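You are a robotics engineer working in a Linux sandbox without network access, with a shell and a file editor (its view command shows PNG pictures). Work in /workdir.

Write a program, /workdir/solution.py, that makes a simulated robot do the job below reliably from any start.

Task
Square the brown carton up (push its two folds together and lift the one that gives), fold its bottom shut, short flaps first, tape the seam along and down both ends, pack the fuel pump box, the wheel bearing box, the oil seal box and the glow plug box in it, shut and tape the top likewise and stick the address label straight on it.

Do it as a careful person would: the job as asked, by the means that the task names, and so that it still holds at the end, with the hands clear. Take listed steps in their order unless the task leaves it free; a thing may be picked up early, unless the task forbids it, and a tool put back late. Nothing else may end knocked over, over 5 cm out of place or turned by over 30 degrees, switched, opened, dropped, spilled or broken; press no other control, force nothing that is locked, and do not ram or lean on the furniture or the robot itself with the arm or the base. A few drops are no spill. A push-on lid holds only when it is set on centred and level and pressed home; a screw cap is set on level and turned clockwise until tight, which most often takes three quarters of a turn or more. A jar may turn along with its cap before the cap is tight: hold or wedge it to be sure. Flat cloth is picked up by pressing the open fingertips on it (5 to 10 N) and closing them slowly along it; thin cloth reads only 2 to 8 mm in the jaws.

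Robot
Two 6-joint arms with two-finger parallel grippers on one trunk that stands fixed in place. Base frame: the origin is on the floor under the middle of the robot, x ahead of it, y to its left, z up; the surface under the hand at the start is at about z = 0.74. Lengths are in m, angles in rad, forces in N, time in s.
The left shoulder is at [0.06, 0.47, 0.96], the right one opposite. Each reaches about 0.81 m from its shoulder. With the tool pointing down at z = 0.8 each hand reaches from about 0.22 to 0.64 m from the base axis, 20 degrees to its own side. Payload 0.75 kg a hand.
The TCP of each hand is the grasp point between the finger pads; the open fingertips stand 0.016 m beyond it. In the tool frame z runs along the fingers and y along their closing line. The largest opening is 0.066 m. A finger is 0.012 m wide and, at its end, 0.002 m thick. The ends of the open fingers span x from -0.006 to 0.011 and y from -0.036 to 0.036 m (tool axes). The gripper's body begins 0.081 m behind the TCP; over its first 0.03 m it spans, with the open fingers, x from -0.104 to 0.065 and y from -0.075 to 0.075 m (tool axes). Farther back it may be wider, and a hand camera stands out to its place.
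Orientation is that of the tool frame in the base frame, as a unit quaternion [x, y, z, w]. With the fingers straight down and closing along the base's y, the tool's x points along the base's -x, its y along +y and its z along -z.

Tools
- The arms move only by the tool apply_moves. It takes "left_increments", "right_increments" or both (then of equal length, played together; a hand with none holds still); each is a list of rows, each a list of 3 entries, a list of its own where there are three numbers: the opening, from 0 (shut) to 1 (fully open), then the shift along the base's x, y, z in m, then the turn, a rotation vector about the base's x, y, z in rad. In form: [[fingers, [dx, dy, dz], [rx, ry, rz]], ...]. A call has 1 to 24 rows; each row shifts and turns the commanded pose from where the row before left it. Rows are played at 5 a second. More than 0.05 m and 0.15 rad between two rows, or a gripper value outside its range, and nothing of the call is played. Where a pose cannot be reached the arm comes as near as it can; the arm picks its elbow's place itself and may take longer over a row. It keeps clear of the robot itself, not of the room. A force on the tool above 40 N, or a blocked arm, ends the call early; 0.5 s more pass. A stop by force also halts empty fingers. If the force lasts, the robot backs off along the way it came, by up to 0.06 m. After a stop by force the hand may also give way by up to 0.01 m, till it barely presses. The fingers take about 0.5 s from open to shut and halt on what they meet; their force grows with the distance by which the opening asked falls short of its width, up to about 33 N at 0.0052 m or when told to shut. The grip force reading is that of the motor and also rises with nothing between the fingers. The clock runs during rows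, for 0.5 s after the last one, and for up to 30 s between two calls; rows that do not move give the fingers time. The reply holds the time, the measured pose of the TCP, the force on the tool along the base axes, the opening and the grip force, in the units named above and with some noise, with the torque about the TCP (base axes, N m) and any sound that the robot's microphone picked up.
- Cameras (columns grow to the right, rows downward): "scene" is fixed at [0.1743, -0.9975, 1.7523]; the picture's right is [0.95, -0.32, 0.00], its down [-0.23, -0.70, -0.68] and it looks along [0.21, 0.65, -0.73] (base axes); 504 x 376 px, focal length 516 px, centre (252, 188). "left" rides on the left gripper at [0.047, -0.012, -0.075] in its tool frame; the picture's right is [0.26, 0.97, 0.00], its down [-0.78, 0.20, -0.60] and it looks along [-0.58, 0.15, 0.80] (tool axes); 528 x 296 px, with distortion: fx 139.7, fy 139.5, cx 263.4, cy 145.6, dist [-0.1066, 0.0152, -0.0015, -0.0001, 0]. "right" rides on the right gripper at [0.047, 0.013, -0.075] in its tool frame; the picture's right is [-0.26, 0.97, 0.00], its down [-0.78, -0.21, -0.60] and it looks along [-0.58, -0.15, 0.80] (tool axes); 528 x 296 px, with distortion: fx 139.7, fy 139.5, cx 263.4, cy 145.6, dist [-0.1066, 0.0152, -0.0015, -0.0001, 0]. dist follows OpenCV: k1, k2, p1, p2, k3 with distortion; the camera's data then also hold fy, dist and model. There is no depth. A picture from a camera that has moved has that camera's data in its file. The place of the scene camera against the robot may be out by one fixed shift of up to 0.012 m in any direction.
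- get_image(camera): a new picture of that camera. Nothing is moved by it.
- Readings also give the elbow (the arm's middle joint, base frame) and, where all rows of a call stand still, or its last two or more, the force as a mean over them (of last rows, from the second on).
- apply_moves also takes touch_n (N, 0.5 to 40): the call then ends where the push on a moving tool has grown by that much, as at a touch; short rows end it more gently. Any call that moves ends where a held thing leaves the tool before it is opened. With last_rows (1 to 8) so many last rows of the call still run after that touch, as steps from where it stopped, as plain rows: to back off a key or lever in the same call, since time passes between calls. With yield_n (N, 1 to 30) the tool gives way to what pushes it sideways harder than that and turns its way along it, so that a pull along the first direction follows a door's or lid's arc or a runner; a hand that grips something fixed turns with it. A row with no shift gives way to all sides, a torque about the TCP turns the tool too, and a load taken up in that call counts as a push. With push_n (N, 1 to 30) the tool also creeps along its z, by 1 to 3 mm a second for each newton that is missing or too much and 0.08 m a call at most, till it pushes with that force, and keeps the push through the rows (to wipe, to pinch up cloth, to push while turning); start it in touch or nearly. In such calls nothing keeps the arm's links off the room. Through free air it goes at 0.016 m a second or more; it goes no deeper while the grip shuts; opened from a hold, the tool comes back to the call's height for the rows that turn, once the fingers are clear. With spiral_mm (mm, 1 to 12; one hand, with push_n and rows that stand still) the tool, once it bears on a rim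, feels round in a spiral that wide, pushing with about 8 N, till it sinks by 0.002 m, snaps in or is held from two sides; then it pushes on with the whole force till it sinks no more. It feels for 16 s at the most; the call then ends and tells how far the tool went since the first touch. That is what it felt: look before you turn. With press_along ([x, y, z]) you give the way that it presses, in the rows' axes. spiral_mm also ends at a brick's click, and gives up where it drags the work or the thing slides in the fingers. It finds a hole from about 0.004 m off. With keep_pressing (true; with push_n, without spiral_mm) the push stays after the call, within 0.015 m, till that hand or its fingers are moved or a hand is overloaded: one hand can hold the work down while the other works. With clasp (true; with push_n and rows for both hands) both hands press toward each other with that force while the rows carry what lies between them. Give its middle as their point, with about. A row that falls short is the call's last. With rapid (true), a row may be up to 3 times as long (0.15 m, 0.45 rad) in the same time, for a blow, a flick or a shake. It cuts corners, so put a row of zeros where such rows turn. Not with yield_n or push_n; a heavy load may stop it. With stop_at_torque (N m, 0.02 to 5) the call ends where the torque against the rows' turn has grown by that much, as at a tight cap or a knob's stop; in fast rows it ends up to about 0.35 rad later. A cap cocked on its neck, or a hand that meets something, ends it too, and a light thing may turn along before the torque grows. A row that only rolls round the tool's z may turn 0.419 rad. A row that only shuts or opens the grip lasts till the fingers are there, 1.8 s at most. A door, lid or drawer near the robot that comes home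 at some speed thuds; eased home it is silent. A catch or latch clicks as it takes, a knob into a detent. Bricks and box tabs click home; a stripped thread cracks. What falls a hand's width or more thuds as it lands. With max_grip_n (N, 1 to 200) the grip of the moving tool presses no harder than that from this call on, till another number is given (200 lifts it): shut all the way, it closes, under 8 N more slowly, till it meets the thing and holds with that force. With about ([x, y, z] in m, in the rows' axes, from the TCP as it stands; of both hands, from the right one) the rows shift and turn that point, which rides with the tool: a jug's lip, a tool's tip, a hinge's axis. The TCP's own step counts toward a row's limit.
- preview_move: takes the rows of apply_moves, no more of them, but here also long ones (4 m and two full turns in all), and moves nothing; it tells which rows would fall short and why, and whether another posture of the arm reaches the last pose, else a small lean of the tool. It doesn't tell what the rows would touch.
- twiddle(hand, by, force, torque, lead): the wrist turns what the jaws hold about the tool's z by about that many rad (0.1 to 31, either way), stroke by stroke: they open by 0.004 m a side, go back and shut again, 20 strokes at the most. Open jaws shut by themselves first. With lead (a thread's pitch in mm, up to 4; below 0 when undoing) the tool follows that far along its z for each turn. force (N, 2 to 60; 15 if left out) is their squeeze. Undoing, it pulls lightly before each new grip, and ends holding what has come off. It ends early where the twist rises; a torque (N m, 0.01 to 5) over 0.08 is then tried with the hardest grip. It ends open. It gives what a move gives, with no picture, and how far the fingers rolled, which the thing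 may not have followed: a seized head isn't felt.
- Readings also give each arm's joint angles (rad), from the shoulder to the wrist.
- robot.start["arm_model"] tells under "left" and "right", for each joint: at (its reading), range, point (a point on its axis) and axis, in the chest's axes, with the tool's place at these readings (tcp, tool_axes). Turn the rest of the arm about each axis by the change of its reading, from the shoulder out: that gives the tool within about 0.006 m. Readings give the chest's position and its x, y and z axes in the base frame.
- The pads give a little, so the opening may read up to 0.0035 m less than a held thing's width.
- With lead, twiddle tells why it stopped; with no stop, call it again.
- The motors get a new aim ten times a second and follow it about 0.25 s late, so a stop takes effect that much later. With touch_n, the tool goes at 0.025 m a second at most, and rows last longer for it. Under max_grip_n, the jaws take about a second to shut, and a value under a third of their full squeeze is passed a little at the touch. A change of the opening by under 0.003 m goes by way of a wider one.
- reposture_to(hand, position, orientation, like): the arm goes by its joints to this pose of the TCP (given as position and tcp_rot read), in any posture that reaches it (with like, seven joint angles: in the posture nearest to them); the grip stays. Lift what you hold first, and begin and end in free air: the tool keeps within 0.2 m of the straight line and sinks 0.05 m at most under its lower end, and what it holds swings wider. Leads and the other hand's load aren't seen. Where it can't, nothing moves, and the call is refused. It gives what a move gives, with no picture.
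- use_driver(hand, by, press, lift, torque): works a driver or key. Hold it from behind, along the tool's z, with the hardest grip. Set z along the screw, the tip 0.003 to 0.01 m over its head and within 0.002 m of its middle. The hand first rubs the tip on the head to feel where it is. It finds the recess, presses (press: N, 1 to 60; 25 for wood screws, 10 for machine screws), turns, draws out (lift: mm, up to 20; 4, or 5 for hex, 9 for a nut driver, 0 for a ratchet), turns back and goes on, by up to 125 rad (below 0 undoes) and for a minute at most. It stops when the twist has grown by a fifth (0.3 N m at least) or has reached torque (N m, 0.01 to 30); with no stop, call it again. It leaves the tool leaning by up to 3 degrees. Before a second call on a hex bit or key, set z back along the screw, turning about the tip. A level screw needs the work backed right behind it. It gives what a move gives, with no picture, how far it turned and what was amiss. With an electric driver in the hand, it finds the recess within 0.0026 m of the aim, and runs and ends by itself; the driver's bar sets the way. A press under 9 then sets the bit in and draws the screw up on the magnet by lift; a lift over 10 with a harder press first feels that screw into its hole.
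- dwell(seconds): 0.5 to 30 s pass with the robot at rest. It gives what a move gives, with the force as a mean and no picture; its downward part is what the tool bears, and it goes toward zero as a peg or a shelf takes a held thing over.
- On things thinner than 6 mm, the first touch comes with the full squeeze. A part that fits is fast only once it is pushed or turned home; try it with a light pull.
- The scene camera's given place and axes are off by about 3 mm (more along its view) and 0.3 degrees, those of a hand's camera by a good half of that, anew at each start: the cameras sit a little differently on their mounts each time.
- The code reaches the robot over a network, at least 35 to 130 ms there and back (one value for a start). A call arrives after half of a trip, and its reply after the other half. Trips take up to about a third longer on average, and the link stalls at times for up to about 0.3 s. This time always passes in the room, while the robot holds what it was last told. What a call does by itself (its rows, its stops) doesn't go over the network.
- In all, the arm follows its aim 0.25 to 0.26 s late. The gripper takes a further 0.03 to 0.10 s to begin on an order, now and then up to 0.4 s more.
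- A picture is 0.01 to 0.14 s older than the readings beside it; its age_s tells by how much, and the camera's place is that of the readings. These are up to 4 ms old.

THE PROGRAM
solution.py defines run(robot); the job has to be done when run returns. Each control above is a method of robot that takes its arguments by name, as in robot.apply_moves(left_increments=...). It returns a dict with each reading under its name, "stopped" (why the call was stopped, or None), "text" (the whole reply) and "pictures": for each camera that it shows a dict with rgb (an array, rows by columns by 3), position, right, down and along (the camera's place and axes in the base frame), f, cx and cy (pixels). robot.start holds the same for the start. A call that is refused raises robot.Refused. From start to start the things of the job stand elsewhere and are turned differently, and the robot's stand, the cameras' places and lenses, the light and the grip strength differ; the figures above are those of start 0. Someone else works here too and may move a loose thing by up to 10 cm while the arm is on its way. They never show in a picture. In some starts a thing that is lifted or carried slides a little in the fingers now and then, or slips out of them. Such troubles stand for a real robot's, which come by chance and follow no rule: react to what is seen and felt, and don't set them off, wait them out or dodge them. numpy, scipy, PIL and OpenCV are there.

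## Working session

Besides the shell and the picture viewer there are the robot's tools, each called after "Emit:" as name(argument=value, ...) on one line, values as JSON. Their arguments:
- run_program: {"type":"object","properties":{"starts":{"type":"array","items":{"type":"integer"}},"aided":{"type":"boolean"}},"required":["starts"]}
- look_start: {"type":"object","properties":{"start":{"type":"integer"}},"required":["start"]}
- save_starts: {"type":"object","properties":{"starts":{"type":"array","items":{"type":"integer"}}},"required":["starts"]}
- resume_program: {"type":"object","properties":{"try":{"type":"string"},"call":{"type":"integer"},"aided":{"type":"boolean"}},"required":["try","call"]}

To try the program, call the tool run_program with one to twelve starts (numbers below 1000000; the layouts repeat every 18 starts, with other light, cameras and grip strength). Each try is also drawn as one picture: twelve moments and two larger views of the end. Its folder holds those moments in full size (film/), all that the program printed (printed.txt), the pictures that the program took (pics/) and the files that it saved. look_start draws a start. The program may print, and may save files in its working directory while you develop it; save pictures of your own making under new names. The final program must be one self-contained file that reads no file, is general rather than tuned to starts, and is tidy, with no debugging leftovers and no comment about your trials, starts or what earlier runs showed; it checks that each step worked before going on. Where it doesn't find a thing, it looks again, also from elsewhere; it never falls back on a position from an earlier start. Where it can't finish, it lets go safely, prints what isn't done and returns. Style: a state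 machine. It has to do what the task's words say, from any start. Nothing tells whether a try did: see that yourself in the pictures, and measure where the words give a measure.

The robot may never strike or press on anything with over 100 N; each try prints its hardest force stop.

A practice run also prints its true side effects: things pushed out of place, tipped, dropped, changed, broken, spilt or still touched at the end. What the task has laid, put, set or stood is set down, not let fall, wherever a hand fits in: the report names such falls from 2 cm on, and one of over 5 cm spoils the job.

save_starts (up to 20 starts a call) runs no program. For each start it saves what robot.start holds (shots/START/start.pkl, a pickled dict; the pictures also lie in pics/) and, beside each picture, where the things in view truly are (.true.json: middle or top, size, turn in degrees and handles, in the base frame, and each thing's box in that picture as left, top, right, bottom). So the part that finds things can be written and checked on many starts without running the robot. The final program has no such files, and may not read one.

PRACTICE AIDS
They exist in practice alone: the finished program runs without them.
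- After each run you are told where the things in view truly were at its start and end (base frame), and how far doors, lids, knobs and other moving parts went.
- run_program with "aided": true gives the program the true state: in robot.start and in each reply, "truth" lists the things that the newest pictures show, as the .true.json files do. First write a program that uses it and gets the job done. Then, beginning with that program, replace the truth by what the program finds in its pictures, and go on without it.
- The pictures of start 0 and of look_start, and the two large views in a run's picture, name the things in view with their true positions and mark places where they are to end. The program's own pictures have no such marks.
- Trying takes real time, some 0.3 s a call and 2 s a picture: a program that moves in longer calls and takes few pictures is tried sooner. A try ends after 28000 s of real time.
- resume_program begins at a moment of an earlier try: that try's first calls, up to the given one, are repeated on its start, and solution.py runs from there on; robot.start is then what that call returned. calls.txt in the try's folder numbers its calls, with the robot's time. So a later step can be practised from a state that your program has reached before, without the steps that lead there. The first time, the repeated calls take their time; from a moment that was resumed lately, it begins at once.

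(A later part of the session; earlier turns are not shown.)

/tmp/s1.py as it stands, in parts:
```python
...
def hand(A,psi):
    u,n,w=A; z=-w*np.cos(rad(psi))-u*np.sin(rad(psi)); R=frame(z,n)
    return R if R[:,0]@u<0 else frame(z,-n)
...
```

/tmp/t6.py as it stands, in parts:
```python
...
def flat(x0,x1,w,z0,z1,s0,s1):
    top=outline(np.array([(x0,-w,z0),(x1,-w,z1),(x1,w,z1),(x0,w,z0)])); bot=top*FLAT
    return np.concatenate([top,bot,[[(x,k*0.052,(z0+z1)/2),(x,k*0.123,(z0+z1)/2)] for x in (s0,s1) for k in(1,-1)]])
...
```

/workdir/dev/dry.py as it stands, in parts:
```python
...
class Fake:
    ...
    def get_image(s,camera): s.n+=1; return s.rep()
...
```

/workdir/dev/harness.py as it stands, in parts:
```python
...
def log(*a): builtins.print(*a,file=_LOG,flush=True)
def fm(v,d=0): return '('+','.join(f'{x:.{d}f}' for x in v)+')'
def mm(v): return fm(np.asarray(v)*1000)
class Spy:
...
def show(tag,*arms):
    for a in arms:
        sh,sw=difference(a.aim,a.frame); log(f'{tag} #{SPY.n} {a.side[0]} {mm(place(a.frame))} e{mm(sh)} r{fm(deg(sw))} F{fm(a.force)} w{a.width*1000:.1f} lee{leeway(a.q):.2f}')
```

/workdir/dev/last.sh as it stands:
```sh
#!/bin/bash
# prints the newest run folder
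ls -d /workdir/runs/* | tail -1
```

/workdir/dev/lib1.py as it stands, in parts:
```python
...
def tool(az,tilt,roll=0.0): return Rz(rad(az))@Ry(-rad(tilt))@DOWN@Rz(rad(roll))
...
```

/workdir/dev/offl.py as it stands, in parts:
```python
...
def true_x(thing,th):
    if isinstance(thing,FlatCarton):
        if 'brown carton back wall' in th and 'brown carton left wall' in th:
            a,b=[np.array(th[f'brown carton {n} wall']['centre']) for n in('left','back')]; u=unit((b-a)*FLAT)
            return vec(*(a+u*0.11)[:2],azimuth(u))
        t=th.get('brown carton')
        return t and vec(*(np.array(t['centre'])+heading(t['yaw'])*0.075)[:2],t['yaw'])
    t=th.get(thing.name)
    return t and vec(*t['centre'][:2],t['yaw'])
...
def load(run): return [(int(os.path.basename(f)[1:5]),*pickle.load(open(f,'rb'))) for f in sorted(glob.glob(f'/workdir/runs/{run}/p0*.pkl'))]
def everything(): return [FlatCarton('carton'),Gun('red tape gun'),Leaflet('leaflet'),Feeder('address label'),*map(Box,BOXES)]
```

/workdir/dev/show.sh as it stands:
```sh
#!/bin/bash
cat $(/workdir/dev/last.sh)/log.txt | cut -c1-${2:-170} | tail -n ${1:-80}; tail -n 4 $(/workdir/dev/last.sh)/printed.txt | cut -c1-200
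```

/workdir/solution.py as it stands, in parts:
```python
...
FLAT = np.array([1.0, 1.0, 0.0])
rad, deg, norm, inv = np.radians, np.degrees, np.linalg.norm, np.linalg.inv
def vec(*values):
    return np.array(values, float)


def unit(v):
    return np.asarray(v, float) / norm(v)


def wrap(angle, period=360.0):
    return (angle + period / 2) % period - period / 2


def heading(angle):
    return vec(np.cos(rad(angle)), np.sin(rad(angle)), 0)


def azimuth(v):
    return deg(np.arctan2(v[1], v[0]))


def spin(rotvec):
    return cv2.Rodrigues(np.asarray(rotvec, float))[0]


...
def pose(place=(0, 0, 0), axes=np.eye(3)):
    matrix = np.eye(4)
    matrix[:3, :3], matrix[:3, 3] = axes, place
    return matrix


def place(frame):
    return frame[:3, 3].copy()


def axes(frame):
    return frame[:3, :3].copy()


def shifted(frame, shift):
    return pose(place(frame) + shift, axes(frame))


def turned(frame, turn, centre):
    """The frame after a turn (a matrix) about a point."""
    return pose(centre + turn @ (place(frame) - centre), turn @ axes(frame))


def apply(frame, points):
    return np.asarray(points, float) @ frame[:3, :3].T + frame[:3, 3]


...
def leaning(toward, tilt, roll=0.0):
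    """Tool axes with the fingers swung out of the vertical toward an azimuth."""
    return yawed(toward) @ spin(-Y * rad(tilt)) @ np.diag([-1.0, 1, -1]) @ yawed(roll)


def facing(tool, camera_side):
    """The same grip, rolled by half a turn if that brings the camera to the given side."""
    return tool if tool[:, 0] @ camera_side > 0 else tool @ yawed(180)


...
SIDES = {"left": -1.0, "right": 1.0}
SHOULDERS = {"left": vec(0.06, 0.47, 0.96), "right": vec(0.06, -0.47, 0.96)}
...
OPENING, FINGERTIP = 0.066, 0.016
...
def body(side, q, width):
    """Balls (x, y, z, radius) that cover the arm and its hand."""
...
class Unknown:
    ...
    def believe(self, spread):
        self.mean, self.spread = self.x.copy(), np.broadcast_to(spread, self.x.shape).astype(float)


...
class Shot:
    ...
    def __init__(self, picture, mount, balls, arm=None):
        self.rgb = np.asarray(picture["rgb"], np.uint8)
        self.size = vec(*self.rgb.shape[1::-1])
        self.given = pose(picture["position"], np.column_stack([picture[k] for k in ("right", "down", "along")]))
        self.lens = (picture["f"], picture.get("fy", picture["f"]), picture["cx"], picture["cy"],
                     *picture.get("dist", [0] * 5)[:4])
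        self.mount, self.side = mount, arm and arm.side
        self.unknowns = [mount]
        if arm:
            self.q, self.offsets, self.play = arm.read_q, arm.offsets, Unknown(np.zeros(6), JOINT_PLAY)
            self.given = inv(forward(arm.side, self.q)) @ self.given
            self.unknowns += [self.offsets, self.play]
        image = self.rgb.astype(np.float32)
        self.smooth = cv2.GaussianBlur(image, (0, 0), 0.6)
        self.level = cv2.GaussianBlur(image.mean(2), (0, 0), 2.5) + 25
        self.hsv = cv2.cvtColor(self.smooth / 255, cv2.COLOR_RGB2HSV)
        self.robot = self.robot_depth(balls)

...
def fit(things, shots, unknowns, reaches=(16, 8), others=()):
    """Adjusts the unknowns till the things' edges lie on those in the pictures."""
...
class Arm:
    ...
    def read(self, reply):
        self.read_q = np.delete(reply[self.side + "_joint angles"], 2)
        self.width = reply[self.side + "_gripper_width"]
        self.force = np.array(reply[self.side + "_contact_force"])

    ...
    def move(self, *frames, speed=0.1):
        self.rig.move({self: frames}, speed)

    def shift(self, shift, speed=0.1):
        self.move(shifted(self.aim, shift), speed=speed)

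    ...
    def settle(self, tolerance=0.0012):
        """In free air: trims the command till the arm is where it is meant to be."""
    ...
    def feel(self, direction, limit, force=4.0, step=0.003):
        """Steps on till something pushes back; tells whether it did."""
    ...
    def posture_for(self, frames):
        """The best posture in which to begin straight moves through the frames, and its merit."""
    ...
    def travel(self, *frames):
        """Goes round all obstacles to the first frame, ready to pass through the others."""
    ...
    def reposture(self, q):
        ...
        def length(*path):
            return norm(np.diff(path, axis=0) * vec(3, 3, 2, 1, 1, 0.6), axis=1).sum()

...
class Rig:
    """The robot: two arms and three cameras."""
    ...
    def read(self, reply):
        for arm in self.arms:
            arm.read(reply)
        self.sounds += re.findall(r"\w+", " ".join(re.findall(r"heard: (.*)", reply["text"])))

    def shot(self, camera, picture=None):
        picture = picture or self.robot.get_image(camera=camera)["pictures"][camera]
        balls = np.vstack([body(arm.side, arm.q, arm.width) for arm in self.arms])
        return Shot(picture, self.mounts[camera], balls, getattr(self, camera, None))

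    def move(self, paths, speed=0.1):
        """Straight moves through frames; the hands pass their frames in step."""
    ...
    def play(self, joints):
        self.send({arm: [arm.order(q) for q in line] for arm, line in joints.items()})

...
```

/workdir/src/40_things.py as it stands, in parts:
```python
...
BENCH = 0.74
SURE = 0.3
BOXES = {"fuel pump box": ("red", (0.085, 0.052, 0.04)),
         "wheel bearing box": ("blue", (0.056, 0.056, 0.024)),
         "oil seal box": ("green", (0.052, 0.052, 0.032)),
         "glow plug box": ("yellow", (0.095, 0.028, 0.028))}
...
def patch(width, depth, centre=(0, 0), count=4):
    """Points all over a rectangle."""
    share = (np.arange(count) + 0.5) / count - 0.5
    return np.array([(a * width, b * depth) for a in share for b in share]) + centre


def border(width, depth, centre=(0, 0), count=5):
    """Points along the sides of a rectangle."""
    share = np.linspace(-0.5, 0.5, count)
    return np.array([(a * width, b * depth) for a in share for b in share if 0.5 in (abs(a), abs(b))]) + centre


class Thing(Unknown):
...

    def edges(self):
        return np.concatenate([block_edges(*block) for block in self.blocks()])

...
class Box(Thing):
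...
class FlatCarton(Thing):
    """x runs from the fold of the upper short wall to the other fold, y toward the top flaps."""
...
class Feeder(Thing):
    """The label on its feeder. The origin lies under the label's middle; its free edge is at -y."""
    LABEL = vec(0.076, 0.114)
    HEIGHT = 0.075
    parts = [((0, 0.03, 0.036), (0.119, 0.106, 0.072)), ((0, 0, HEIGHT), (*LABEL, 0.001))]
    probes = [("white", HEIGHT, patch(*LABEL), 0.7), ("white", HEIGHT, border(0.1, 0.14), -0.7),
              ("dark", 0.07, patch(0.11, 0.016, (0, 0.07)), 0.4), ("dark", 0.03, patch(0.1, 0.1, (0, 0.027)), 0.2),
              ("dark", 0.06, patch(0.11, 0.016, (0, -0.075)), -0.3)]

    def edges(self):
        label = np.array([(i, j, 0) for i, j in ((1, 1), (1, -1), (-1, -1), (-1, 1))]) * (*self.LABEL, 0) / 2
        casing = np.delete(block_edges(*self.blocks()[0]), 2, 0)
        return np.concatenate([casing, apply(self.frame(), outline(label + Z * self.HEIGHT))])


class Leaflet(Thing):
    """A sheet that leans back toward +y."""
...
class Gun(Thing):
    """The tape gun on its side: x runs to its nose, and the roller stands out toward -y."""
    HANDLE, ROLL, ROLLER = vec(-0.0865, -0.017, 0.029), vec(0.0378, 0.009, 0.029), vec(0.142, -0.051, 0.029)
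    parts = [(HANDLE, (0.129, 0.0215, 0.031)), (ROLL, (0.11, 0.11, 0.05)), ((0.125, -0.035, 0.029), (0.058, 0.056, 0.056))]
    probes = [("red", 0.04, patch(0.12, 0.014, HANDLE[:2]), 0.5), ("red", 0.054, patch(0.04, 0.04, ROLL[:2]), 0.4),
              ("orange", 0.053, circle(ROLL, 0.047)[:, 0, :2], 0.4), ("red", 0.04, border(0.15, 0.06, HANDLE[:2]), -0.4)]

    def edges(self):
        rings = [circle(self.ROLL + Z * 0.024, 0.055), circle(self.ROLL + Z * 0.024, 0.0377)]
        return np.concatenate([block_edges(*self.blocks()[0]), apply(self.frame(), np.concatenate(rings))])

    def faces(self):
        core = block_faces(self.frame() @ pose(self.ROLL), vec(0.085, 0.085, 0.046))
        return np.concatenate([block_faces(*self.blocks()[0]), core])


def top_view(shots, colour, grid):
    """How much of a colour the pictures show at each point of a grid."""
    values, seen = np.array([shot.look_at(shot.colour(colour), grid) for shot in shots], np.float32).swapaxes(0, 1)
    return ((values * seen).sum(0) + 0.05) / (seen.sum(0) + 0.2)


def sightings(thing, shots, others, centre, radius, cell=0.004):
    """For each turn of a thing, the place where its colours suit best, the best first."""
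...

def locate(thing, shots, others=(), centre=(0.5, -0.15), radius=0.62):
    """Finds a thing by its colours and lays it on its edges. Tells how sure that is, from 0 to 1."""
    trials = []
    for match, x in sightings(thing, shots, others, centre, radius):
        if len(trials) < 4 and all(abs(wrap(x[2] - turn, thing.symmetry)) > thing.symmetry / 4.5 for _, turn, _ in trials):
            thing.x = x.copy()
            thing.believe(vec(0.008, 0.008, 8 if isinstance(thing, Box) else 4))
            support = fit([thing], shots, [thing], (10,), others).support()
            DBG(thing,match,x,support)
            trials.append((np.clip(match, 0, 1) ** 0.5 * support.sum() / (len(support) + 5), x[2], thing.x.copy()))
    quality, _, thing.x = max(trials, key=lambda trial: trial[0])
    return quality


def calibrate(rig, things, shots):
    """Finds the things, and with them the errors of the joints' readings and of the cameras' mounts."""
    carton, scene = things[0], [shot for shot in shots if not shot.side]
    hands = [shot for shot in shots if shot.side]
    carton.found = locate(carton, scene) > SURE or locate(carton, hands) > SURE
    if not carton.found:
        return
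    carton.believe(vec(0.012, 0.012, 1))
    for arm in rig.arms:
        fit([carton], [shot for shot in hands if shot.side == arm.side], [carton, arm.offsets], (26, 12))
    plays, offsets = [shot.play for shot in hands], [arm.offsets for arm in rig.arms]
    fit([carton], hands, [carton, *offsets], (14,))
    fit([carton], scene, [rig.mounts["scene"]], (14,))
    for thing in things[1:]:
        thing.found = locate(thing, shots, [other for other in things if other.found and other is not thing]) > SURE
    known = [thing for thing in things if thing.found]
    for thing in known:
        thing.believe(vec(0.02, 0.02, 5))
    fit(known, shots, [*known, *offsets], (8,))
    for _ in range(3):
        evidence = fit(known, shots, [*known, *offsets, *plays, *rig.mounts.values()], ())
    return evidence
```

```bash
cd /workdir/src
python3 - <<'E'
s=open('40_things.py').read()
a=s.index('    probes = [("white", HEIGHT'); b=s.index('    def edges(self):\n        label')
s=s[:a]+'''    probes = [("white", HEIGHT, patch(*LABEL), 1.0), ("white", HEIGHT, border(0.1, 0.14), -1.0),
              ("dark", 0.07, np.vstack([patch(0.01, 0.06, (x, 0)) for x in (-0.05, 0.05)]), 0.3)]

'''+s[b:]
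a=s.index('def locate('); b=s.index('def calibrate')
s=s[:a]+'''def locate(thing, shots, others=(), centre=(0.5, -0.15), radius=0.62):
    """Finds a thing by its colours and lays it on its edges. Tells whether it was found."""
    before, trials = thing.x.copy(), []
    apart = 20 if isinstance(thing, Box) else 100
    for match, x in sightings(thing, shots, others, centre, radius):
        if match > 0.35 and len(trials) < 6 and all(abs(wrap(x[2] - t[1], thing.symmetry)) > apart for t in trials):
            thing.x = x.copy()
            thing.believe(vec(0.008, 0.008, 8 if isinstance(thing, Box) else 4))
            support = fit([thing], shots, [thing], (10,), others).support()
            trials.append((min(match, 1) ** 0.25 * support.sum() / (len(support) + 5), x[2], thing.x.copy()))
    thing.quality, _, x = max(trials, key=lambda trial: trial[0], default=(0, 0, before))
    thing.x = x if thing.quality > 0.33 else before
    return thing.quality > 0.33


'''+s[b:]
s=s.replace("locate(carton, scene) > SURE or locate(carton, hands) > SURE","locate(carton, scene) or locate(carton, hands)").replace(" is not thing]) > SURE"," is not thing])").replace("SURE = 0.3\n","")
s=s.replace("def top_view(",'''LEFT, NEAR, RIGHT, FAR = range(4)
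UPPER, LOWER = 0, 1
LENGTH, WIDTH, CARD, FLAP = 0.22, 0.15, 0.0035, 0.076
HINGES = vec(0.0505, 0.047, 0.0505, 0.047)


class Carton(Unknown):
    """The carton as four hinged walls with eight flaps.

    Its x runs along the LEFT wall toward the NEAR one, its z toward the UPPER flaps.
    Numbers: a shift and a turn of its frame, the angle between LEFT and FAR, the flaps' angles."""
    name, floor = "carton", None

    def __init__(self, frame, corner):
        super().__init__(np.r_[np.zeros(6), corner, np.zeros(8)])
        self.base = frame

    def frame(self):
        return turned(shifted(self.base, self.x[:3]), spin(rad(self.x[3:6])), place(self.base) + self.x[:3])

    def put(self, frame):
        self.base, self.x[:6] = frame, 0

    @property
    def flaps(self):
        return self.x[7:].reshape(2, 4)

    def walls(self):
        """For each wall its middle, its direction, its outward normal and its length."""
        frame, slant = self.frame(), heading(self.x[6])
        along = np.array([X, slant, -X, -slant]) @ axes(frame).T
        out = np.cross(along, frame[:3, 2])
        lengths = vec(LENGTH, WIDTH, LENGTH, WIDTH)
        middles = place(frame) + np.roll(along * lengths[:, None], 1, 0) / 2 + out * CARD / 2
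        return middles, along, out, lengths

    def flap_point(self, wall, reach=FLAP, along=0.0, angle=None, end=UPPER):
        middles, directions, out, _ = self.walls()
        up = self.frame()[:3, 2] * (1 - 2 * end)
        angle = rad(self.flaps[end, wall] if angle is None else angle)
        return (middles[wall] + directions[wall] * along + up * HINGES[wall]
                + (up * np.cos(angle) - out[wall] * np.sin(angle)) * reach)

    def faces(self):
        middles, along, out, lengths = self.walls()
        up, angles = self.frame()[:3, 2], rad(self.flaps)[..., None]
        full, narrow = along * (lengths[:, None] + CARD), along * (lengths[:, None] - 0.004)
        faces = [np.stack([middles - full / 2 - np.outer(HINGES, up), full, np.outer(HINGES, up) * 2], 1)]
        for end, way in enumerate((up, -up)):
            reach = (way * np.cos(angles[end]) - out * np.sin(angles[end])) * FLAP
            faces.append(np.stack([middles - narrow / 2 + np.outer(HINGES, way), narrow, reach], 1))
        return np.concatenate(faces)

    def edges(self):
        """Four wall corners, then for each flap its hinge, its two sides and its rim."""
        corner, a, b = self.faces().swapaxes(0, 1)
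        sides = [(corner, corner + a), (corner, corner + b), (corner + a, corner + a + b), (corner + b, corner + a + b)]
        sides = np.array(sides).transpose(2, 0, 1, 3)
        return np.concatenate([sides[:4, 1], sides[4:].reshape(-1, 2, 3)])

    def blocks(self):
        corner, a, b = self.faces().swapaxes(0, 1)
        frames = [pose(c + (p + q) / 2, np.column_stack([unit(p), unit(q), unit(np.cross(p, q))]))
                  for c, p, q in zip(corner, a, b)]
        return [(frame, vec(norm(p), norm(q), 0.008)) for frame, p, q in zip(frames, a, b)]


def top_view(''',1)
open('40_things.py','w').write(s)
E
cat > 60_job.py <<'E'
# ---------------------------------------------------------------- the job

def tip_at(point, tool):
    """The frame that has the middle of the fingertips at a point."""
    return pose(point - tool[:, 2] * FINGERTIP, tool)


def lower_tip_at(point, tool, opening):
    """The frame that has the lower one of the open fingertips at a point."""
    return tip_at(point + tool[:, 1] * np.sign(tool[2, 1]) * opening * OPENING / 2, tool)


SURVEY = {"right": [((0.38, -0.50, 0.98), (0, 0, 0)), ((0.44, -0.42, 0.93), (-40, 15, 0))],
          "left": [((0.38, 0.16, 0.98), (0, 0, 0)), ((0.30, 0.22, 0.92), (-20, 30, 0)),
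                   ((0.38, 0.02, 0.94), (-60, 40, 0)), ((0.36, 0.0, 1.0), (-70, 45, -90)),
                   ((0.40, 0.08, 0.92), (-90, 0, 0))],
          "right again": [((0.40, -0.22, 1.02), (0, 0, 0)), ((0.38, -0.04, 0.93), (30, 10, 0)),
                          ((0.34, -0.14, 0.94), (60, 45, 0)), ((0.42, -0.28, 0.98), (150, 15, 0)),
                          ((0.30, -0.32, 0.94), (20, 35, 0))]}
UNSEEN = [(pose((0.5, 0, 0.77)), vec(0.7, 1.6, 0.1)), (pose((0.72, -0.2, 0.87)), vec(0.3, 0.8, 0.28))]


class Job:
    """The state machine. Each state is a method that does a step, checks it and names the next."""

    def __init__(self, robot):
        self.rig = Rig(robot, self.obstacles)
        self.left, self.right = self.rig.arms
        self.flat, self.gun, self.leaflet = FlatCarton("brown carton"), Gun("tape gun"), Leaflet("leaflet")
        self.feeder, self.boxes = Feeder("address label"), [Box(name) for name in BOXES]
        self.things = [self.flat, self.gun, self.leaflet, self.feeder, *self.boxes]
        self.carton, self.in_hand = None, set()

    def standing(self):
        """Everything that stands about and is not in a hand."""
        things = [thing for thing in self.things if thing.found] + [self.carton] * bool(self.carton)
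        return [thing for thing in things if thing not in self.in_hand]

    def obstacles(self):
        return [block for thing in self.standing() for block in thing.blocks()] or UNSEEN

    def park(self, arm):
        """Takes an arm aside, to where it least hides the middle of the bench from the scene camera."""
        def hiding(frame):
            q, merit = arm.posture_for([frame])
            balls = body(arm.side, q, OPENING) if merit > 1 else np.array([[*self.eye, 1.0]])
            lines = np.linspace(self.eye, np.column_stack([patch(0.3, 0.5, (0.42, -0.1)), np.full(16, 0.82)]), 40)
            return (norm(lines[:, :, None] - balls[:, :3], axis=3) < balls[:, 3] + 0.02).any((0, 2)).sum()

        side = -SIDES[arm.side]
        places = [(0.36, 0.27, 1.03), (0.33, 0.45, 1.03), (0.3, 0.62, 1.03), (0.45, 0.35, 1.08)]
        frames = [pose((x, y * side, z), leaning(azimuth(vec(x, y * side, 0) - SHOULDERS[arm.side]), 10))
                  for x, y, z in places]
        arm.travel(min(frames, key=hiding))

    def survey(self):
        rig, start = self.rig, self.rig.robot.start["pictures"]
        self.eye = np.array(start["scene"]["position"])
        shots = [rig.shot("scene", start["scene"])]
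        for name, views in SURVEY.items():
            arm = getattr(self, name.split()[0])
            arm.reposture(arm.aim_q)
            for where, how in views:
                arm.travel(pose(where, leaning(*how)))
                shots.append(rig.shot(arm.side))
            if name != "right":
                self.park(arm)
        shots.append(rig.shot("scene"))
        calibrate(rig, self.things, shots)
        for arm in rig.arms:
            arm.aim_q = arm.q
        return "square_up"


E
cd /workdir/dev; cat >> harness.py <<'E'
class _P(pickle.Pickler):
    def persistent_id(s,o):
        if isinstance(o,Spy): return 'SPY'
        if isinstance(o,type) and globals().get(o.__name__) is o: return o.__name__
class _U(pickle.Unpickler):
    def persistent_load(s,n): return globals()[n]
WALLS=('front','right','back','left')
def terr(t):
    n={'tape gun':'red tape gun'}.get(t.name,t.name); d=SPY.truth.get(n)
    if isinstance(t,FlatCarton):
        if 'brown carton back wall' not in SPY.truth or 'brown carton left wall' not in SPY.truth: return '?'
        a,b=[np.array(SPY.truth[f'brown carton {n} wall']['centre']) for n in('left','back')]; u=unit((b-a)*FLAT); x=vec(*(a+u*0.11)[:2],azimuth(u))
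    elif d is None: return '?'
    else: x=vec(*d['centre'][:2],d['yaw'])
    return '(%.0f,%.0f,%.0f)'%(*(t.x-x)[:2]*1000,wrap((t.x-x)[2],t.symmetry))
def true_carton(things,guess=None):
    """true carton in its own numbering: UPPER = bottom flaps"""
    from scipy.optimize import least_squares
    c=Carton(np.eye(4),SPY.__dict__.get('th',2.0)); c.x[7:]=SPY.__dict__.get('fl',0); parts=[]
    for n,t in things.items():
        w=n.split()
        if n=='brown carton' and 'centre' in t: parts.append((0,None,t))
        elif n.startswith('brown carton') and 'now' in t:
            k=WALLS.index(w[2])
            if w[3]=='wall': parts.append((k,None,t)); c.x[6]=180-t['now'] if k==2 else t['now']
            else: e=int(w[3]=='top'); parts.append((k,e,t)); c.flaps[e,k]=t['now']
    SPY.th,SPY.fl=c.x[6],c.x[7:].copy()
    if len(parts)<3: return None
    def res(x):
        c.put(pose(x[:3],spin(x[3:]))); m=c.walls()[0]
        return np.concatenate([(m[k] if e is None else c.flap_point(k,FLAP/2,end=e))-t['centre'] for k,e,t in parts])
    best=min((least_squares(res,np.r_[parts[0][2]['centre'],r]) for r in (vec(1.2,-1.2,-1.2),vec(0,0,2.5),vec(1.5,2.6,0))),key=lambda r:r.cost); res(best.x); c.n=len(parts)
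    return c
def cstr(c):
    f=c.frame(); return f"o{mm(place(f))} az{azimuth(f[:3,0]):.0f} w{fm(f[:3,2],2)} th{c.x[6]:.0f} U{fm(c.flaps[0])} L{fm(c.flaps[1])}"
def truth(tag='',*cams):
    d={}
    for c in cams or ('scene',): SPY.get_image(camera=c); d.update(SPY.fresh)
    c=true_carton(d); log(f'   TRUTH {tag} #{SPY.n}',c and cstr(c)); return c
def mark(job,state):
    with open(f'job_{SPY.n}.pkl','wb') as f: _P(f).dump((job,state,SPY.truth))
    log(f"=== {state} at call {SPY.n} t={SPY.last['time_s']:.0f} cpu={time.process_time()-T0:.0f}")
    pickle.dump(SPY.calls,open('calls.pkl','wb'))
def begin(robot):
    global SPY,T0
    T0=time.process_time(); SPY=Spy(robot)
    if os.path.exists('/workdir/dev/resume.txt'):
        t,n=open('/workdir/dev/resume.txt').read().split(); SPY.n=int(n)
        job,state,SPY.truth=_U(open(f'/workdir/runs/{t}/job_{n}.pkl','rb')).load()
    else:
        pickle.dump(robot.start,open('start.pkl','wb')); job,state=Job(SPY),'survey'
    SPY.rig=job.rig; return job,state
def report(job):
    log('  ',' '.join(f"{t.name[:4]} {getattr(t,'quality',0):.2f}{terr(t)}" for t in job.things)); log('  ',*[fm(deg(a.offsets.x),1) for a in job.rig.arms])
E
cat > mk2.sh <<'E'
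#!/bin/bash
# mk2.sh exp.py [try call]
cd /workdir; cat src/[0-9]*.py dev/harness.py dev/$1 > solution.py; python3 -m py_compile solution.py
if [ -n "$2" ]; then echo "$2 $3" > dev/resume.txt; else rm -f dev/resume.txt; fi
E
cat > x2.py <<'E'
def run(robot):
    job,state=begin(robot); L,R=job.rig.arms
    if state=='survey': job.survey(); report(job); mark(job,'square_up')
    F=job.flat.frame(); u=F[:3,0]; al=azimuth(u)
    A=apply(F,vec(-0.1835,0,0)); C=apply(F,vec(0.184,0,0))
    RL=leaning(al,25,90); RR=leaning(al+180,25,90); RL=facing(RL,-X); RR=facing(RR,-X)
    pl=lambda d,z: lower_tip_at(A+u*d+Z*z,RL,1); pr=lambda d,z: lower_tip_at(C-u*d+Z*z,RR,1)
    L.travel(pl(-0.012,0.09),pl(0,0)); R.travel(pr(-0.012,0.1),pr(0,0),pr(0.05,0.1))
    job.rig.move({L:[pl(-0.012,0.012)],R:[pr(-0.012,0.012)]}); L.settle(); R.settle()
    for a in (L,R): a.feel(-Z,0.03); show('down',a); a.shift(place(a.frame)-place(a.aim)+Z*0.001)
    job.rig.move({L:[shifted(L.aim,u*0.012)],R:[shifted(R.aim,-u*0.012)]},0.03); show('at',L,R); truth('at'); mark(job,'at')
    for f in (8,16,24,30):
        for a,s in ((L,1),(R,-1)): a.loads['press']=(-u*s*f+(Z*2 if a is L else 0),a is L and vec(0,0,0.016) is None or Z*0.016)
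        job.rig.play({L:[L.aim_q]*3,R:[R.aim_q]*3}); show(f,L,R); truth(f)
        if f==16: R.shift(Z*0.02,0.03); show('up',L,R); truth('up')
    for i in range(3):
        R.shift(Z*0.02,0.03); show('up',L,R); truth('up')
    mark(job,'end')
E
sed -i 's/a is L and vec(0,0,0.016) is None or Z\*0.016/Z*0.016/' x2.py; ./mk2.sh x2.py
```

```text
(no output)
```

Emit:
run_program(starts=[4], aided=true)

```text
start 4: the program crashed; ended at 50 s after 31 calls; force stops 0; side effects: none; picture: runs/054_start4/film.png
truly, at the start (base frame, m): brown carton middle [0.475, -0.177, 0.742], turned -90.0 degrees; fuel pump box middle [0.499, 0.108, 0.76], turned -65.0 degrees; brown carton inside top [0.43, -0.177, 0.818], turned -90.0 degrees; wheel bearing box middle [0.361, -0.005, 0.752], turned 19.0 degrees; oil seal box middle [0.504, -0.023, 0.756], turned 6.0 degrees; glow plug box middle [0.37, 0.138, 0.754], turned -94.0 degrees; address label middle [0.61, 0.083, 0.815], turned -90.0 degrees; brown carton left bottom flap middle [0.39, -0.142, 0.748], turned to 0.0 degrees (shut 90.0, open 0.0); brown carton front bottom flap middle [0.386, -0.177, 0.742], turned to 0.0 degrees (shut 90.0, open 0.0); brown carton back bottom flap middle [0.386, -0.327, 0.751], turned to 0.0 degrees (shut 90.0, open 0.0); brown carton left wall middle [0.475, -0.142, 0.748], turned to 2.0 degrees (shut 90.0, open 0.0); brown carton back wall middle [0.475, -0.327, 0.751], turned to 178.0 degrees (shut 90.0, open 0.0); brown carton left top flap middle [0.56, -0.142, 0.748], turned to 0.0 degrees (shut 90.0, open 0.0); brown carton front top flap middle [0.564, -0.177, 0.742], turned to 0.0 degrees (shut 90.0, open 0.0); brown carton back top flap middle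 [0.564, -0.327, 0.751], turned to 0.0 degrees (shut 90.0, open 0.0)
truly, at the end (base frame, m): fuel pump box middle [0.499, 0.108, 0.76], turned -65.0 degrees; brown carton inside top [0.43, -0.177, 0.818], turned -90.0 degrees; wheel bearing box middle [0.361, -0.005, 0.752], turned 19.0 degrees; oil seal box middle [0.504, -0.023, 0.756], turned 6.0 degrees; glow plug box middle [0.37, 0.138, 0.754], turned -94.0 degrees; address label middle [0.61, 0.083, 0.815], turned -90.0 degrees; brown carton back wall middle [0.475, -0.327, 0.751], turned to 178.0 degrees (shut 90.0, open 0.0); brown carton back bottom flap middle [0.386, -0.327, 0.751], turned to 0.0 degrees (shut 90.0, open 0.0); brown carton back top flap middle [0.564, -0.327, 0.751], turned to 0.0 degrees (shut 90.0, open 0.0); brown carton front bottom flap middle [0.386, -0.177, 0.742], turned to 0.0 degrees (shut 90.0, open 0.0); brown carton left wall middle [0.475, -0.142, 0.748], turned to 2.0 degrees (shut 90.0, open 0.0); brown carton left bottom flap middle [0.39, -0.142, 0.748], turned to 0.0 degrees (shut 90.0, open 0.0); red tape gun middle [0.514, -0.593, 0.769], turned 10.0 degrees; brown carton left top flap middle [0.56, -0.142, 0.748], turned to 0.0 degrees (shut 90.0, open 0.0); label feeder middle [0.636, 0.083, 0.777], turned -90.0 degrees
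truly, parts that move: brown carton left bottom flap turns from 90 (shut) to 0 (open) degrees: 0 at the start, 0 to 0 on the way, 0 at the end; brown carton front bottom flap turns from 90 (shut) to 0 (open) degrees: 0 at the start, 0 to 0 on the way, 0 at the end; brown carton back bottom flap turns from 90 (shut) to 0 (open) degrees: 0 at the start, 0 to 0 on the way, 0 at the end; brown carton left wall turns from 90 (shut) to 0 (open) degrees: 2 at the start, 2 to 2 on the way, 2 at the end; brown carton back wall turns from 90 (shut) to 0 (open) degrees: 178 at the start, 178 to 178 on the way, 178 at the end; brown carton left top flap turns from 90 (shut) to 0 (open) degrees: 0 at the start, 0 to 0 on the way, 0 at the end; brown carton front top flap turns from 90 (shut) to 0 (open) degrees: 0 at the start, 0 to 0 on the way, 0 at the end; brown carton back top flap turns from 90 (shut) to 0 (open) degrees: 0 at the start, 0 to 0 on the way, 0 at the end
Traceback (most recent call last):
  File "solution.py", line 1126, in run
    L.travel(pl(-0.012,0.09),pl(0,0)); R.travel(pr(-0.012,0.1),pr(0,0),pr(0.05,0.1))
    ~~~~~~~~^^^^^^^^^^^^^^^^^^^^^^^^^
  File "solution.py", line 825, in travel
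    raise Trouble(f"the {self.side} arm does not reach {place(frames[0]).round(2)}")
<run_path>.Trouble: the left arm does not reach [ 0.47 -0.08  0.86]
```

```bash
/workdir/dev/show.sh
```

```text
   brow 0.62(-3,-1,0) tape 0.53(-3,-1,1) leaf 0.66? addr 0.52(-5,-1,0) fuel 0.47(-4,-1,-1) whee 0.54(-3,-1,-0) oil  0.55(-4,-1,0) glow 0.55(-4,-1,0)
   (-1.3,-0.4,0.0,4.0,1.4,-1.6) (0.4,-0.2,0.2,-1.2,0.3,0.7)
=== square_up at call 31 t=50 cpu=15
    ~~~~~~~~^^^^^^^^^^^^^^^^^^^^^^^^^
  File "solution.py", line 825, in travel
    raise Trouble(f"the {self.side} arm does not reach {place(frames[0]).round(2)}")
<run_path>.Trouble: the left arm does not reach [ 0.47 -0.08  0.86]
```

```bash
cd /workdir/dev; sed -i 's/RL=leaning(al,25,90)/RL=leaning(al+25,45,90)/' x2.py; ./mk2.sh x2.py 054_start4 31
```

```text
(no output)
```

Emit:
resume_program(try="054_start4", call=31, aided=true)

```text
start 4: the program ran to its end; ended at 91 s after 43 calls; force stops 0; side effects: sp carton right is still touched; sp carton left bottom is still touched; picture: runs/055_start4/film.png
truly, at the start (base frame, m): brown carton middle [0.475, -0.177, 0.742], turned -90.0 degrees; fuel pump box middle [0.499, 0.108, 0.76], turned -65.0 degrees; brown carton inside top [0.43, -0.177, 0.818], turned -90.0 degrees; wheel bearing box middle [0.361, -0.005, 0.752], turned 19.0 degrees; oil seal box middle [0.504, -0.023, 0.756], turned 6.0 degrees; glow plug box middle [0.37, 0.138, 0.754], turned -94.0 degrees; address label middle [0.61, 0.083, 0.815], turned -90.0 degrees; brown carton left bottom flap middle [0.39, -0.142, 0.748], turned to 0.0 degrees (shut 90.0, open 0.0); brown carton front bottom flap middle [0.386, -0.177, 0.742], turned to 0.0 degrees (shut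 90.0, open 0.0); brown carton back bottom flap middle [0.386, -0.327, 0.751], turned to 0.0 degrees (shut 90.0, open 0.0); brown carton left wall middle [0.475, -0.142, 0.748], turned to 2.0 degrees (shut 90.0, open 0.0); brown carton back wall middle [0.475, -0.327, 0.751], turned to 178.0 degrees (shut 90.0, open 0.0); brown carton left top flap middle [0.56, -0.142, 0.748], turned to 0.0 degrees (shut 90.0, open 0.0); brown carton front top flap middle [0.564, -0.177, 0.742], turned to 0.0 degrees (shut 90.0, open 0.0); brown carton back top flap middle [0.564, -0.327, 0.751], turned to 0.0 degrees (shut 90.0, open 0.0)
truly, at the end (base frame, m): brown carton middle [0.468, -0.129, 0.766], turned -90.0 degrees; fuel pump box middle [0.499, 0.108, 0.76], turned -65.0 degrees; brown carton inside top [0.422, -0.112, 0.84], turned -90.0 degrees; wheel bearing box middle [0.36, 0.013, 0.752], turned 3.0 degrees; oil seal box middle [0.5, 0.012, 0.756], turned 0.0 degrees; glow plug box middle [0.37, 0.138, 0.754], turned -94.0 degrees; address label middle [0.61, 0.083, 0.815], turned -90.0 degrees; brown carton front bottom flap middle [0.379, -0.128, 0.764], turned to 0.5 degrees (shut 90.0, open 0.0); brown carton right wall middle [0.467, -0.309, 0.807], turned to 2.0 degrees (shut 90.0, open 0.0); brown carton left bottom flap middle [0.383, -0.093, 0.763], turned to -0.1 degrees (shut 90.0, open 0.0); brown carton left wall middle [0.468, -0.093, 0.765], turned to 2.0 degrees (shut 90.0, open 0.0); brown carton back wall middle [0.467, -0.273, 0.806], turned to 178.0 degrees (shut 90.0, open 0.0); brown carton right bottom flap middle [0.382, -0.309, 0.806], turned to -0.0 degrees (shut 90.0, open 0.0); brown carton back bottom flap middle [0.379, -0.273, 0.805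], turned to 0.0 degrees (shut 90.0, open 0.0); brown carton back top flap middle [0.556, -0.273, 0.808], turned to 0.0 degrees (shut 90.0, open 0.0); brown carton front top flap middle [0.557, -0.129, 0.767], turned to 0.0 degrees (shut 90.0, open 0.0)
truly, parts that move: brown carton left bottom flap turns from 90 (shut) to 0 (open) degrees: 0 at the start, -0.1 to 0.3 on the way, -0.1 at the end; brown carton front bottom flap turns from 90 (shut) to 0 (open) degrees: 0 at the start, 0 to 0.5 on the way, 0.5 at the end; brown carton back bottom flap turns from 90 (shut) to 0 (open) degrees: 0 at the start, 0 to 0 on the way, 0 at the end; brown carton left wall turns from 90 (shut) to 0 (open) degrees: 2 at the start, 2 to 2 on the way, 2 at the end; brown carton back wall turns from 90 (shut) to 0 (open) degrees: 178 at the start, 178 to 178 on the way, 178 at the end; brown carton left top flap turns from 90 (shut) to 0 (open) degrees: 0 at the start, 0 to 0 on the way, 0 at the end; brown carton front top flap turns from 90 (shut) to 0 (open) degrees: 0 at the start, 0 to 0 on the way, 0 at the end; brown carton back top flap turns from 90 (shut) to 0 (open) degrees: 0 at the start, 0 to 0 on the way, 0 at the end
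```

```bash
/workdir/dev/show.sh
```

```text
down #49 l (479,-68,776) e(3,-0,10) r(-0,-0,0) F(-4,3,4) w66.0 lee0.21
down #55 r (472,-424,770) e(-0,2,4) r(0,-0,0) F(-3,-2,6) w66.0 lee0.63
at #57 l (481,-80,784) e(2,0,7) r(-0,-0,0) F(-4,4,1) w66.0 lee0.19
at #57 r (471,-412,772) e(-2,1,1) r(0,0,0) F(2,-1,-1) w66.0 lee0.64
   TRUTH at #58 o(475,-250,746) az-90 w(-1.00,-0.00,-0.00) th2 U(0,0,0,0) L(0,0,0,0)
=== at at call 58 t=77 cpu=0
8 #59 l (464,-95,786) e(-15,-15,9) r(-0,-0,-2) F(-3,3,1) w66.0 lee0.19
8 #59 r (468,-396,772) e(-5,16,1) r(1,0,1) F(1,-0,-2) w66.0 lee0.64
   TRUTH 8 #60 o(475,-235,746) az-90 w(-1.00,0.01,-0.00) th2 U(0,0,0,0) L(0,0,0,0)
16 #61 l (448,-108,787) e(-31,-28,10) r(-1,0,-3) F(-2,2,1) w66.0 lee0.19
16 #61 r (465,-384,773) e(-7,28,2) r(1,1,2) F(2,0,-2) w66.0 lee0.64
   TRUTH 16 #62 o(473,-223,746) az-91 w(-1.00,0.01,-0.00) th2 U(0,0,0,0) L(0,0,0,0)
up #63 l (449,-109,788) e(-30,-28,11) r(-1,-0,-3) F(-2,1,2) w66.0 lee0.19
up #63 r (462,-384,790) e(-10,28,-1) r(2,1,2) F(2,-0,-3) w66.0 lee0.69
   TRUTH up #64 o(472,-222,756) az-91 w(-1.00,0.02,-0.00) th2 U(0,0,0,0) L(0,0,0,0)
24 #65 l (438,-117,790) e(-41,-36,13) r(-1,-0,-4) F(-0,1,1) w66.0 lee0.19
24 #65 r (460,-375,792) e(-12,38,1) r(2,1,3) F(2,-2,-2) w66.0 lee0.69
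   TRUTH 24 #66 o(468,-212,756) az-91 w(-1.00,0.01,0.00) th2 U(0,0,0,0) L(0,0,0,0)
30 #67 l (420,-130,792) e(-59,-50,15) r(-2,-1,-6) F(-2,3,-0) w66.0 lee0.18
30 #67 r (456,-360,793) e(-16,52,2) r(2,2,5) F(1,-1,-2) w66.0 lee0.69
   TRUTH 30 #68 o(463,-198,756) az-90 w(-1.00,0.01,-0.00) th2 U(0,0,0,0) L(0,0,0,0)
up #69 l (421,-132,797) e(-58,-52,20) r(-2,-1,-6) F(-1,3,5) w65.6 lee0.19
up #69 r (458,-360,811) e(-14,52,0) r(2,2,5) F(0,-2,-3) w66.0 lee0.73
   TRUTH up #70 o(465,-199,766) az-90 w(-1.00,0.01,-0.00) th2 U(0,0,0,0) L(0,0,0,0)
up #71 l (423,-133,802) e(-56,-52,25) r(-2,-1,-6) F(-1,4,7) w65.6 lee0.19
up #71 r (461,-360,832) e(-11,52,1) r(3,1,5) F(1,-3,-5) w66.0 lee0.77
   TRUTH up #72 o(467,-200,776) az-90 w(-1.00,0.00,-0.01) th2 U(0,0,0,0) L(0,0,0,0)
up #73 l (424,-134,809) e(-55,-54,32) r(-3,-1,-6) F(-2,4,6) w65.6 lee0.20
up #73 r (461,-360,851) e(-11,52,0) r(3,1,5) F(1,-2,-5) w66.0 lee0.81
   TRUTH up #74 o(468,-201,786) az-90 w(-1.00,0.00,-0.02) th2 U(0,0,0,-0) L(0,0,0,0)
=== end at call 74 t=90 cpu=1
```

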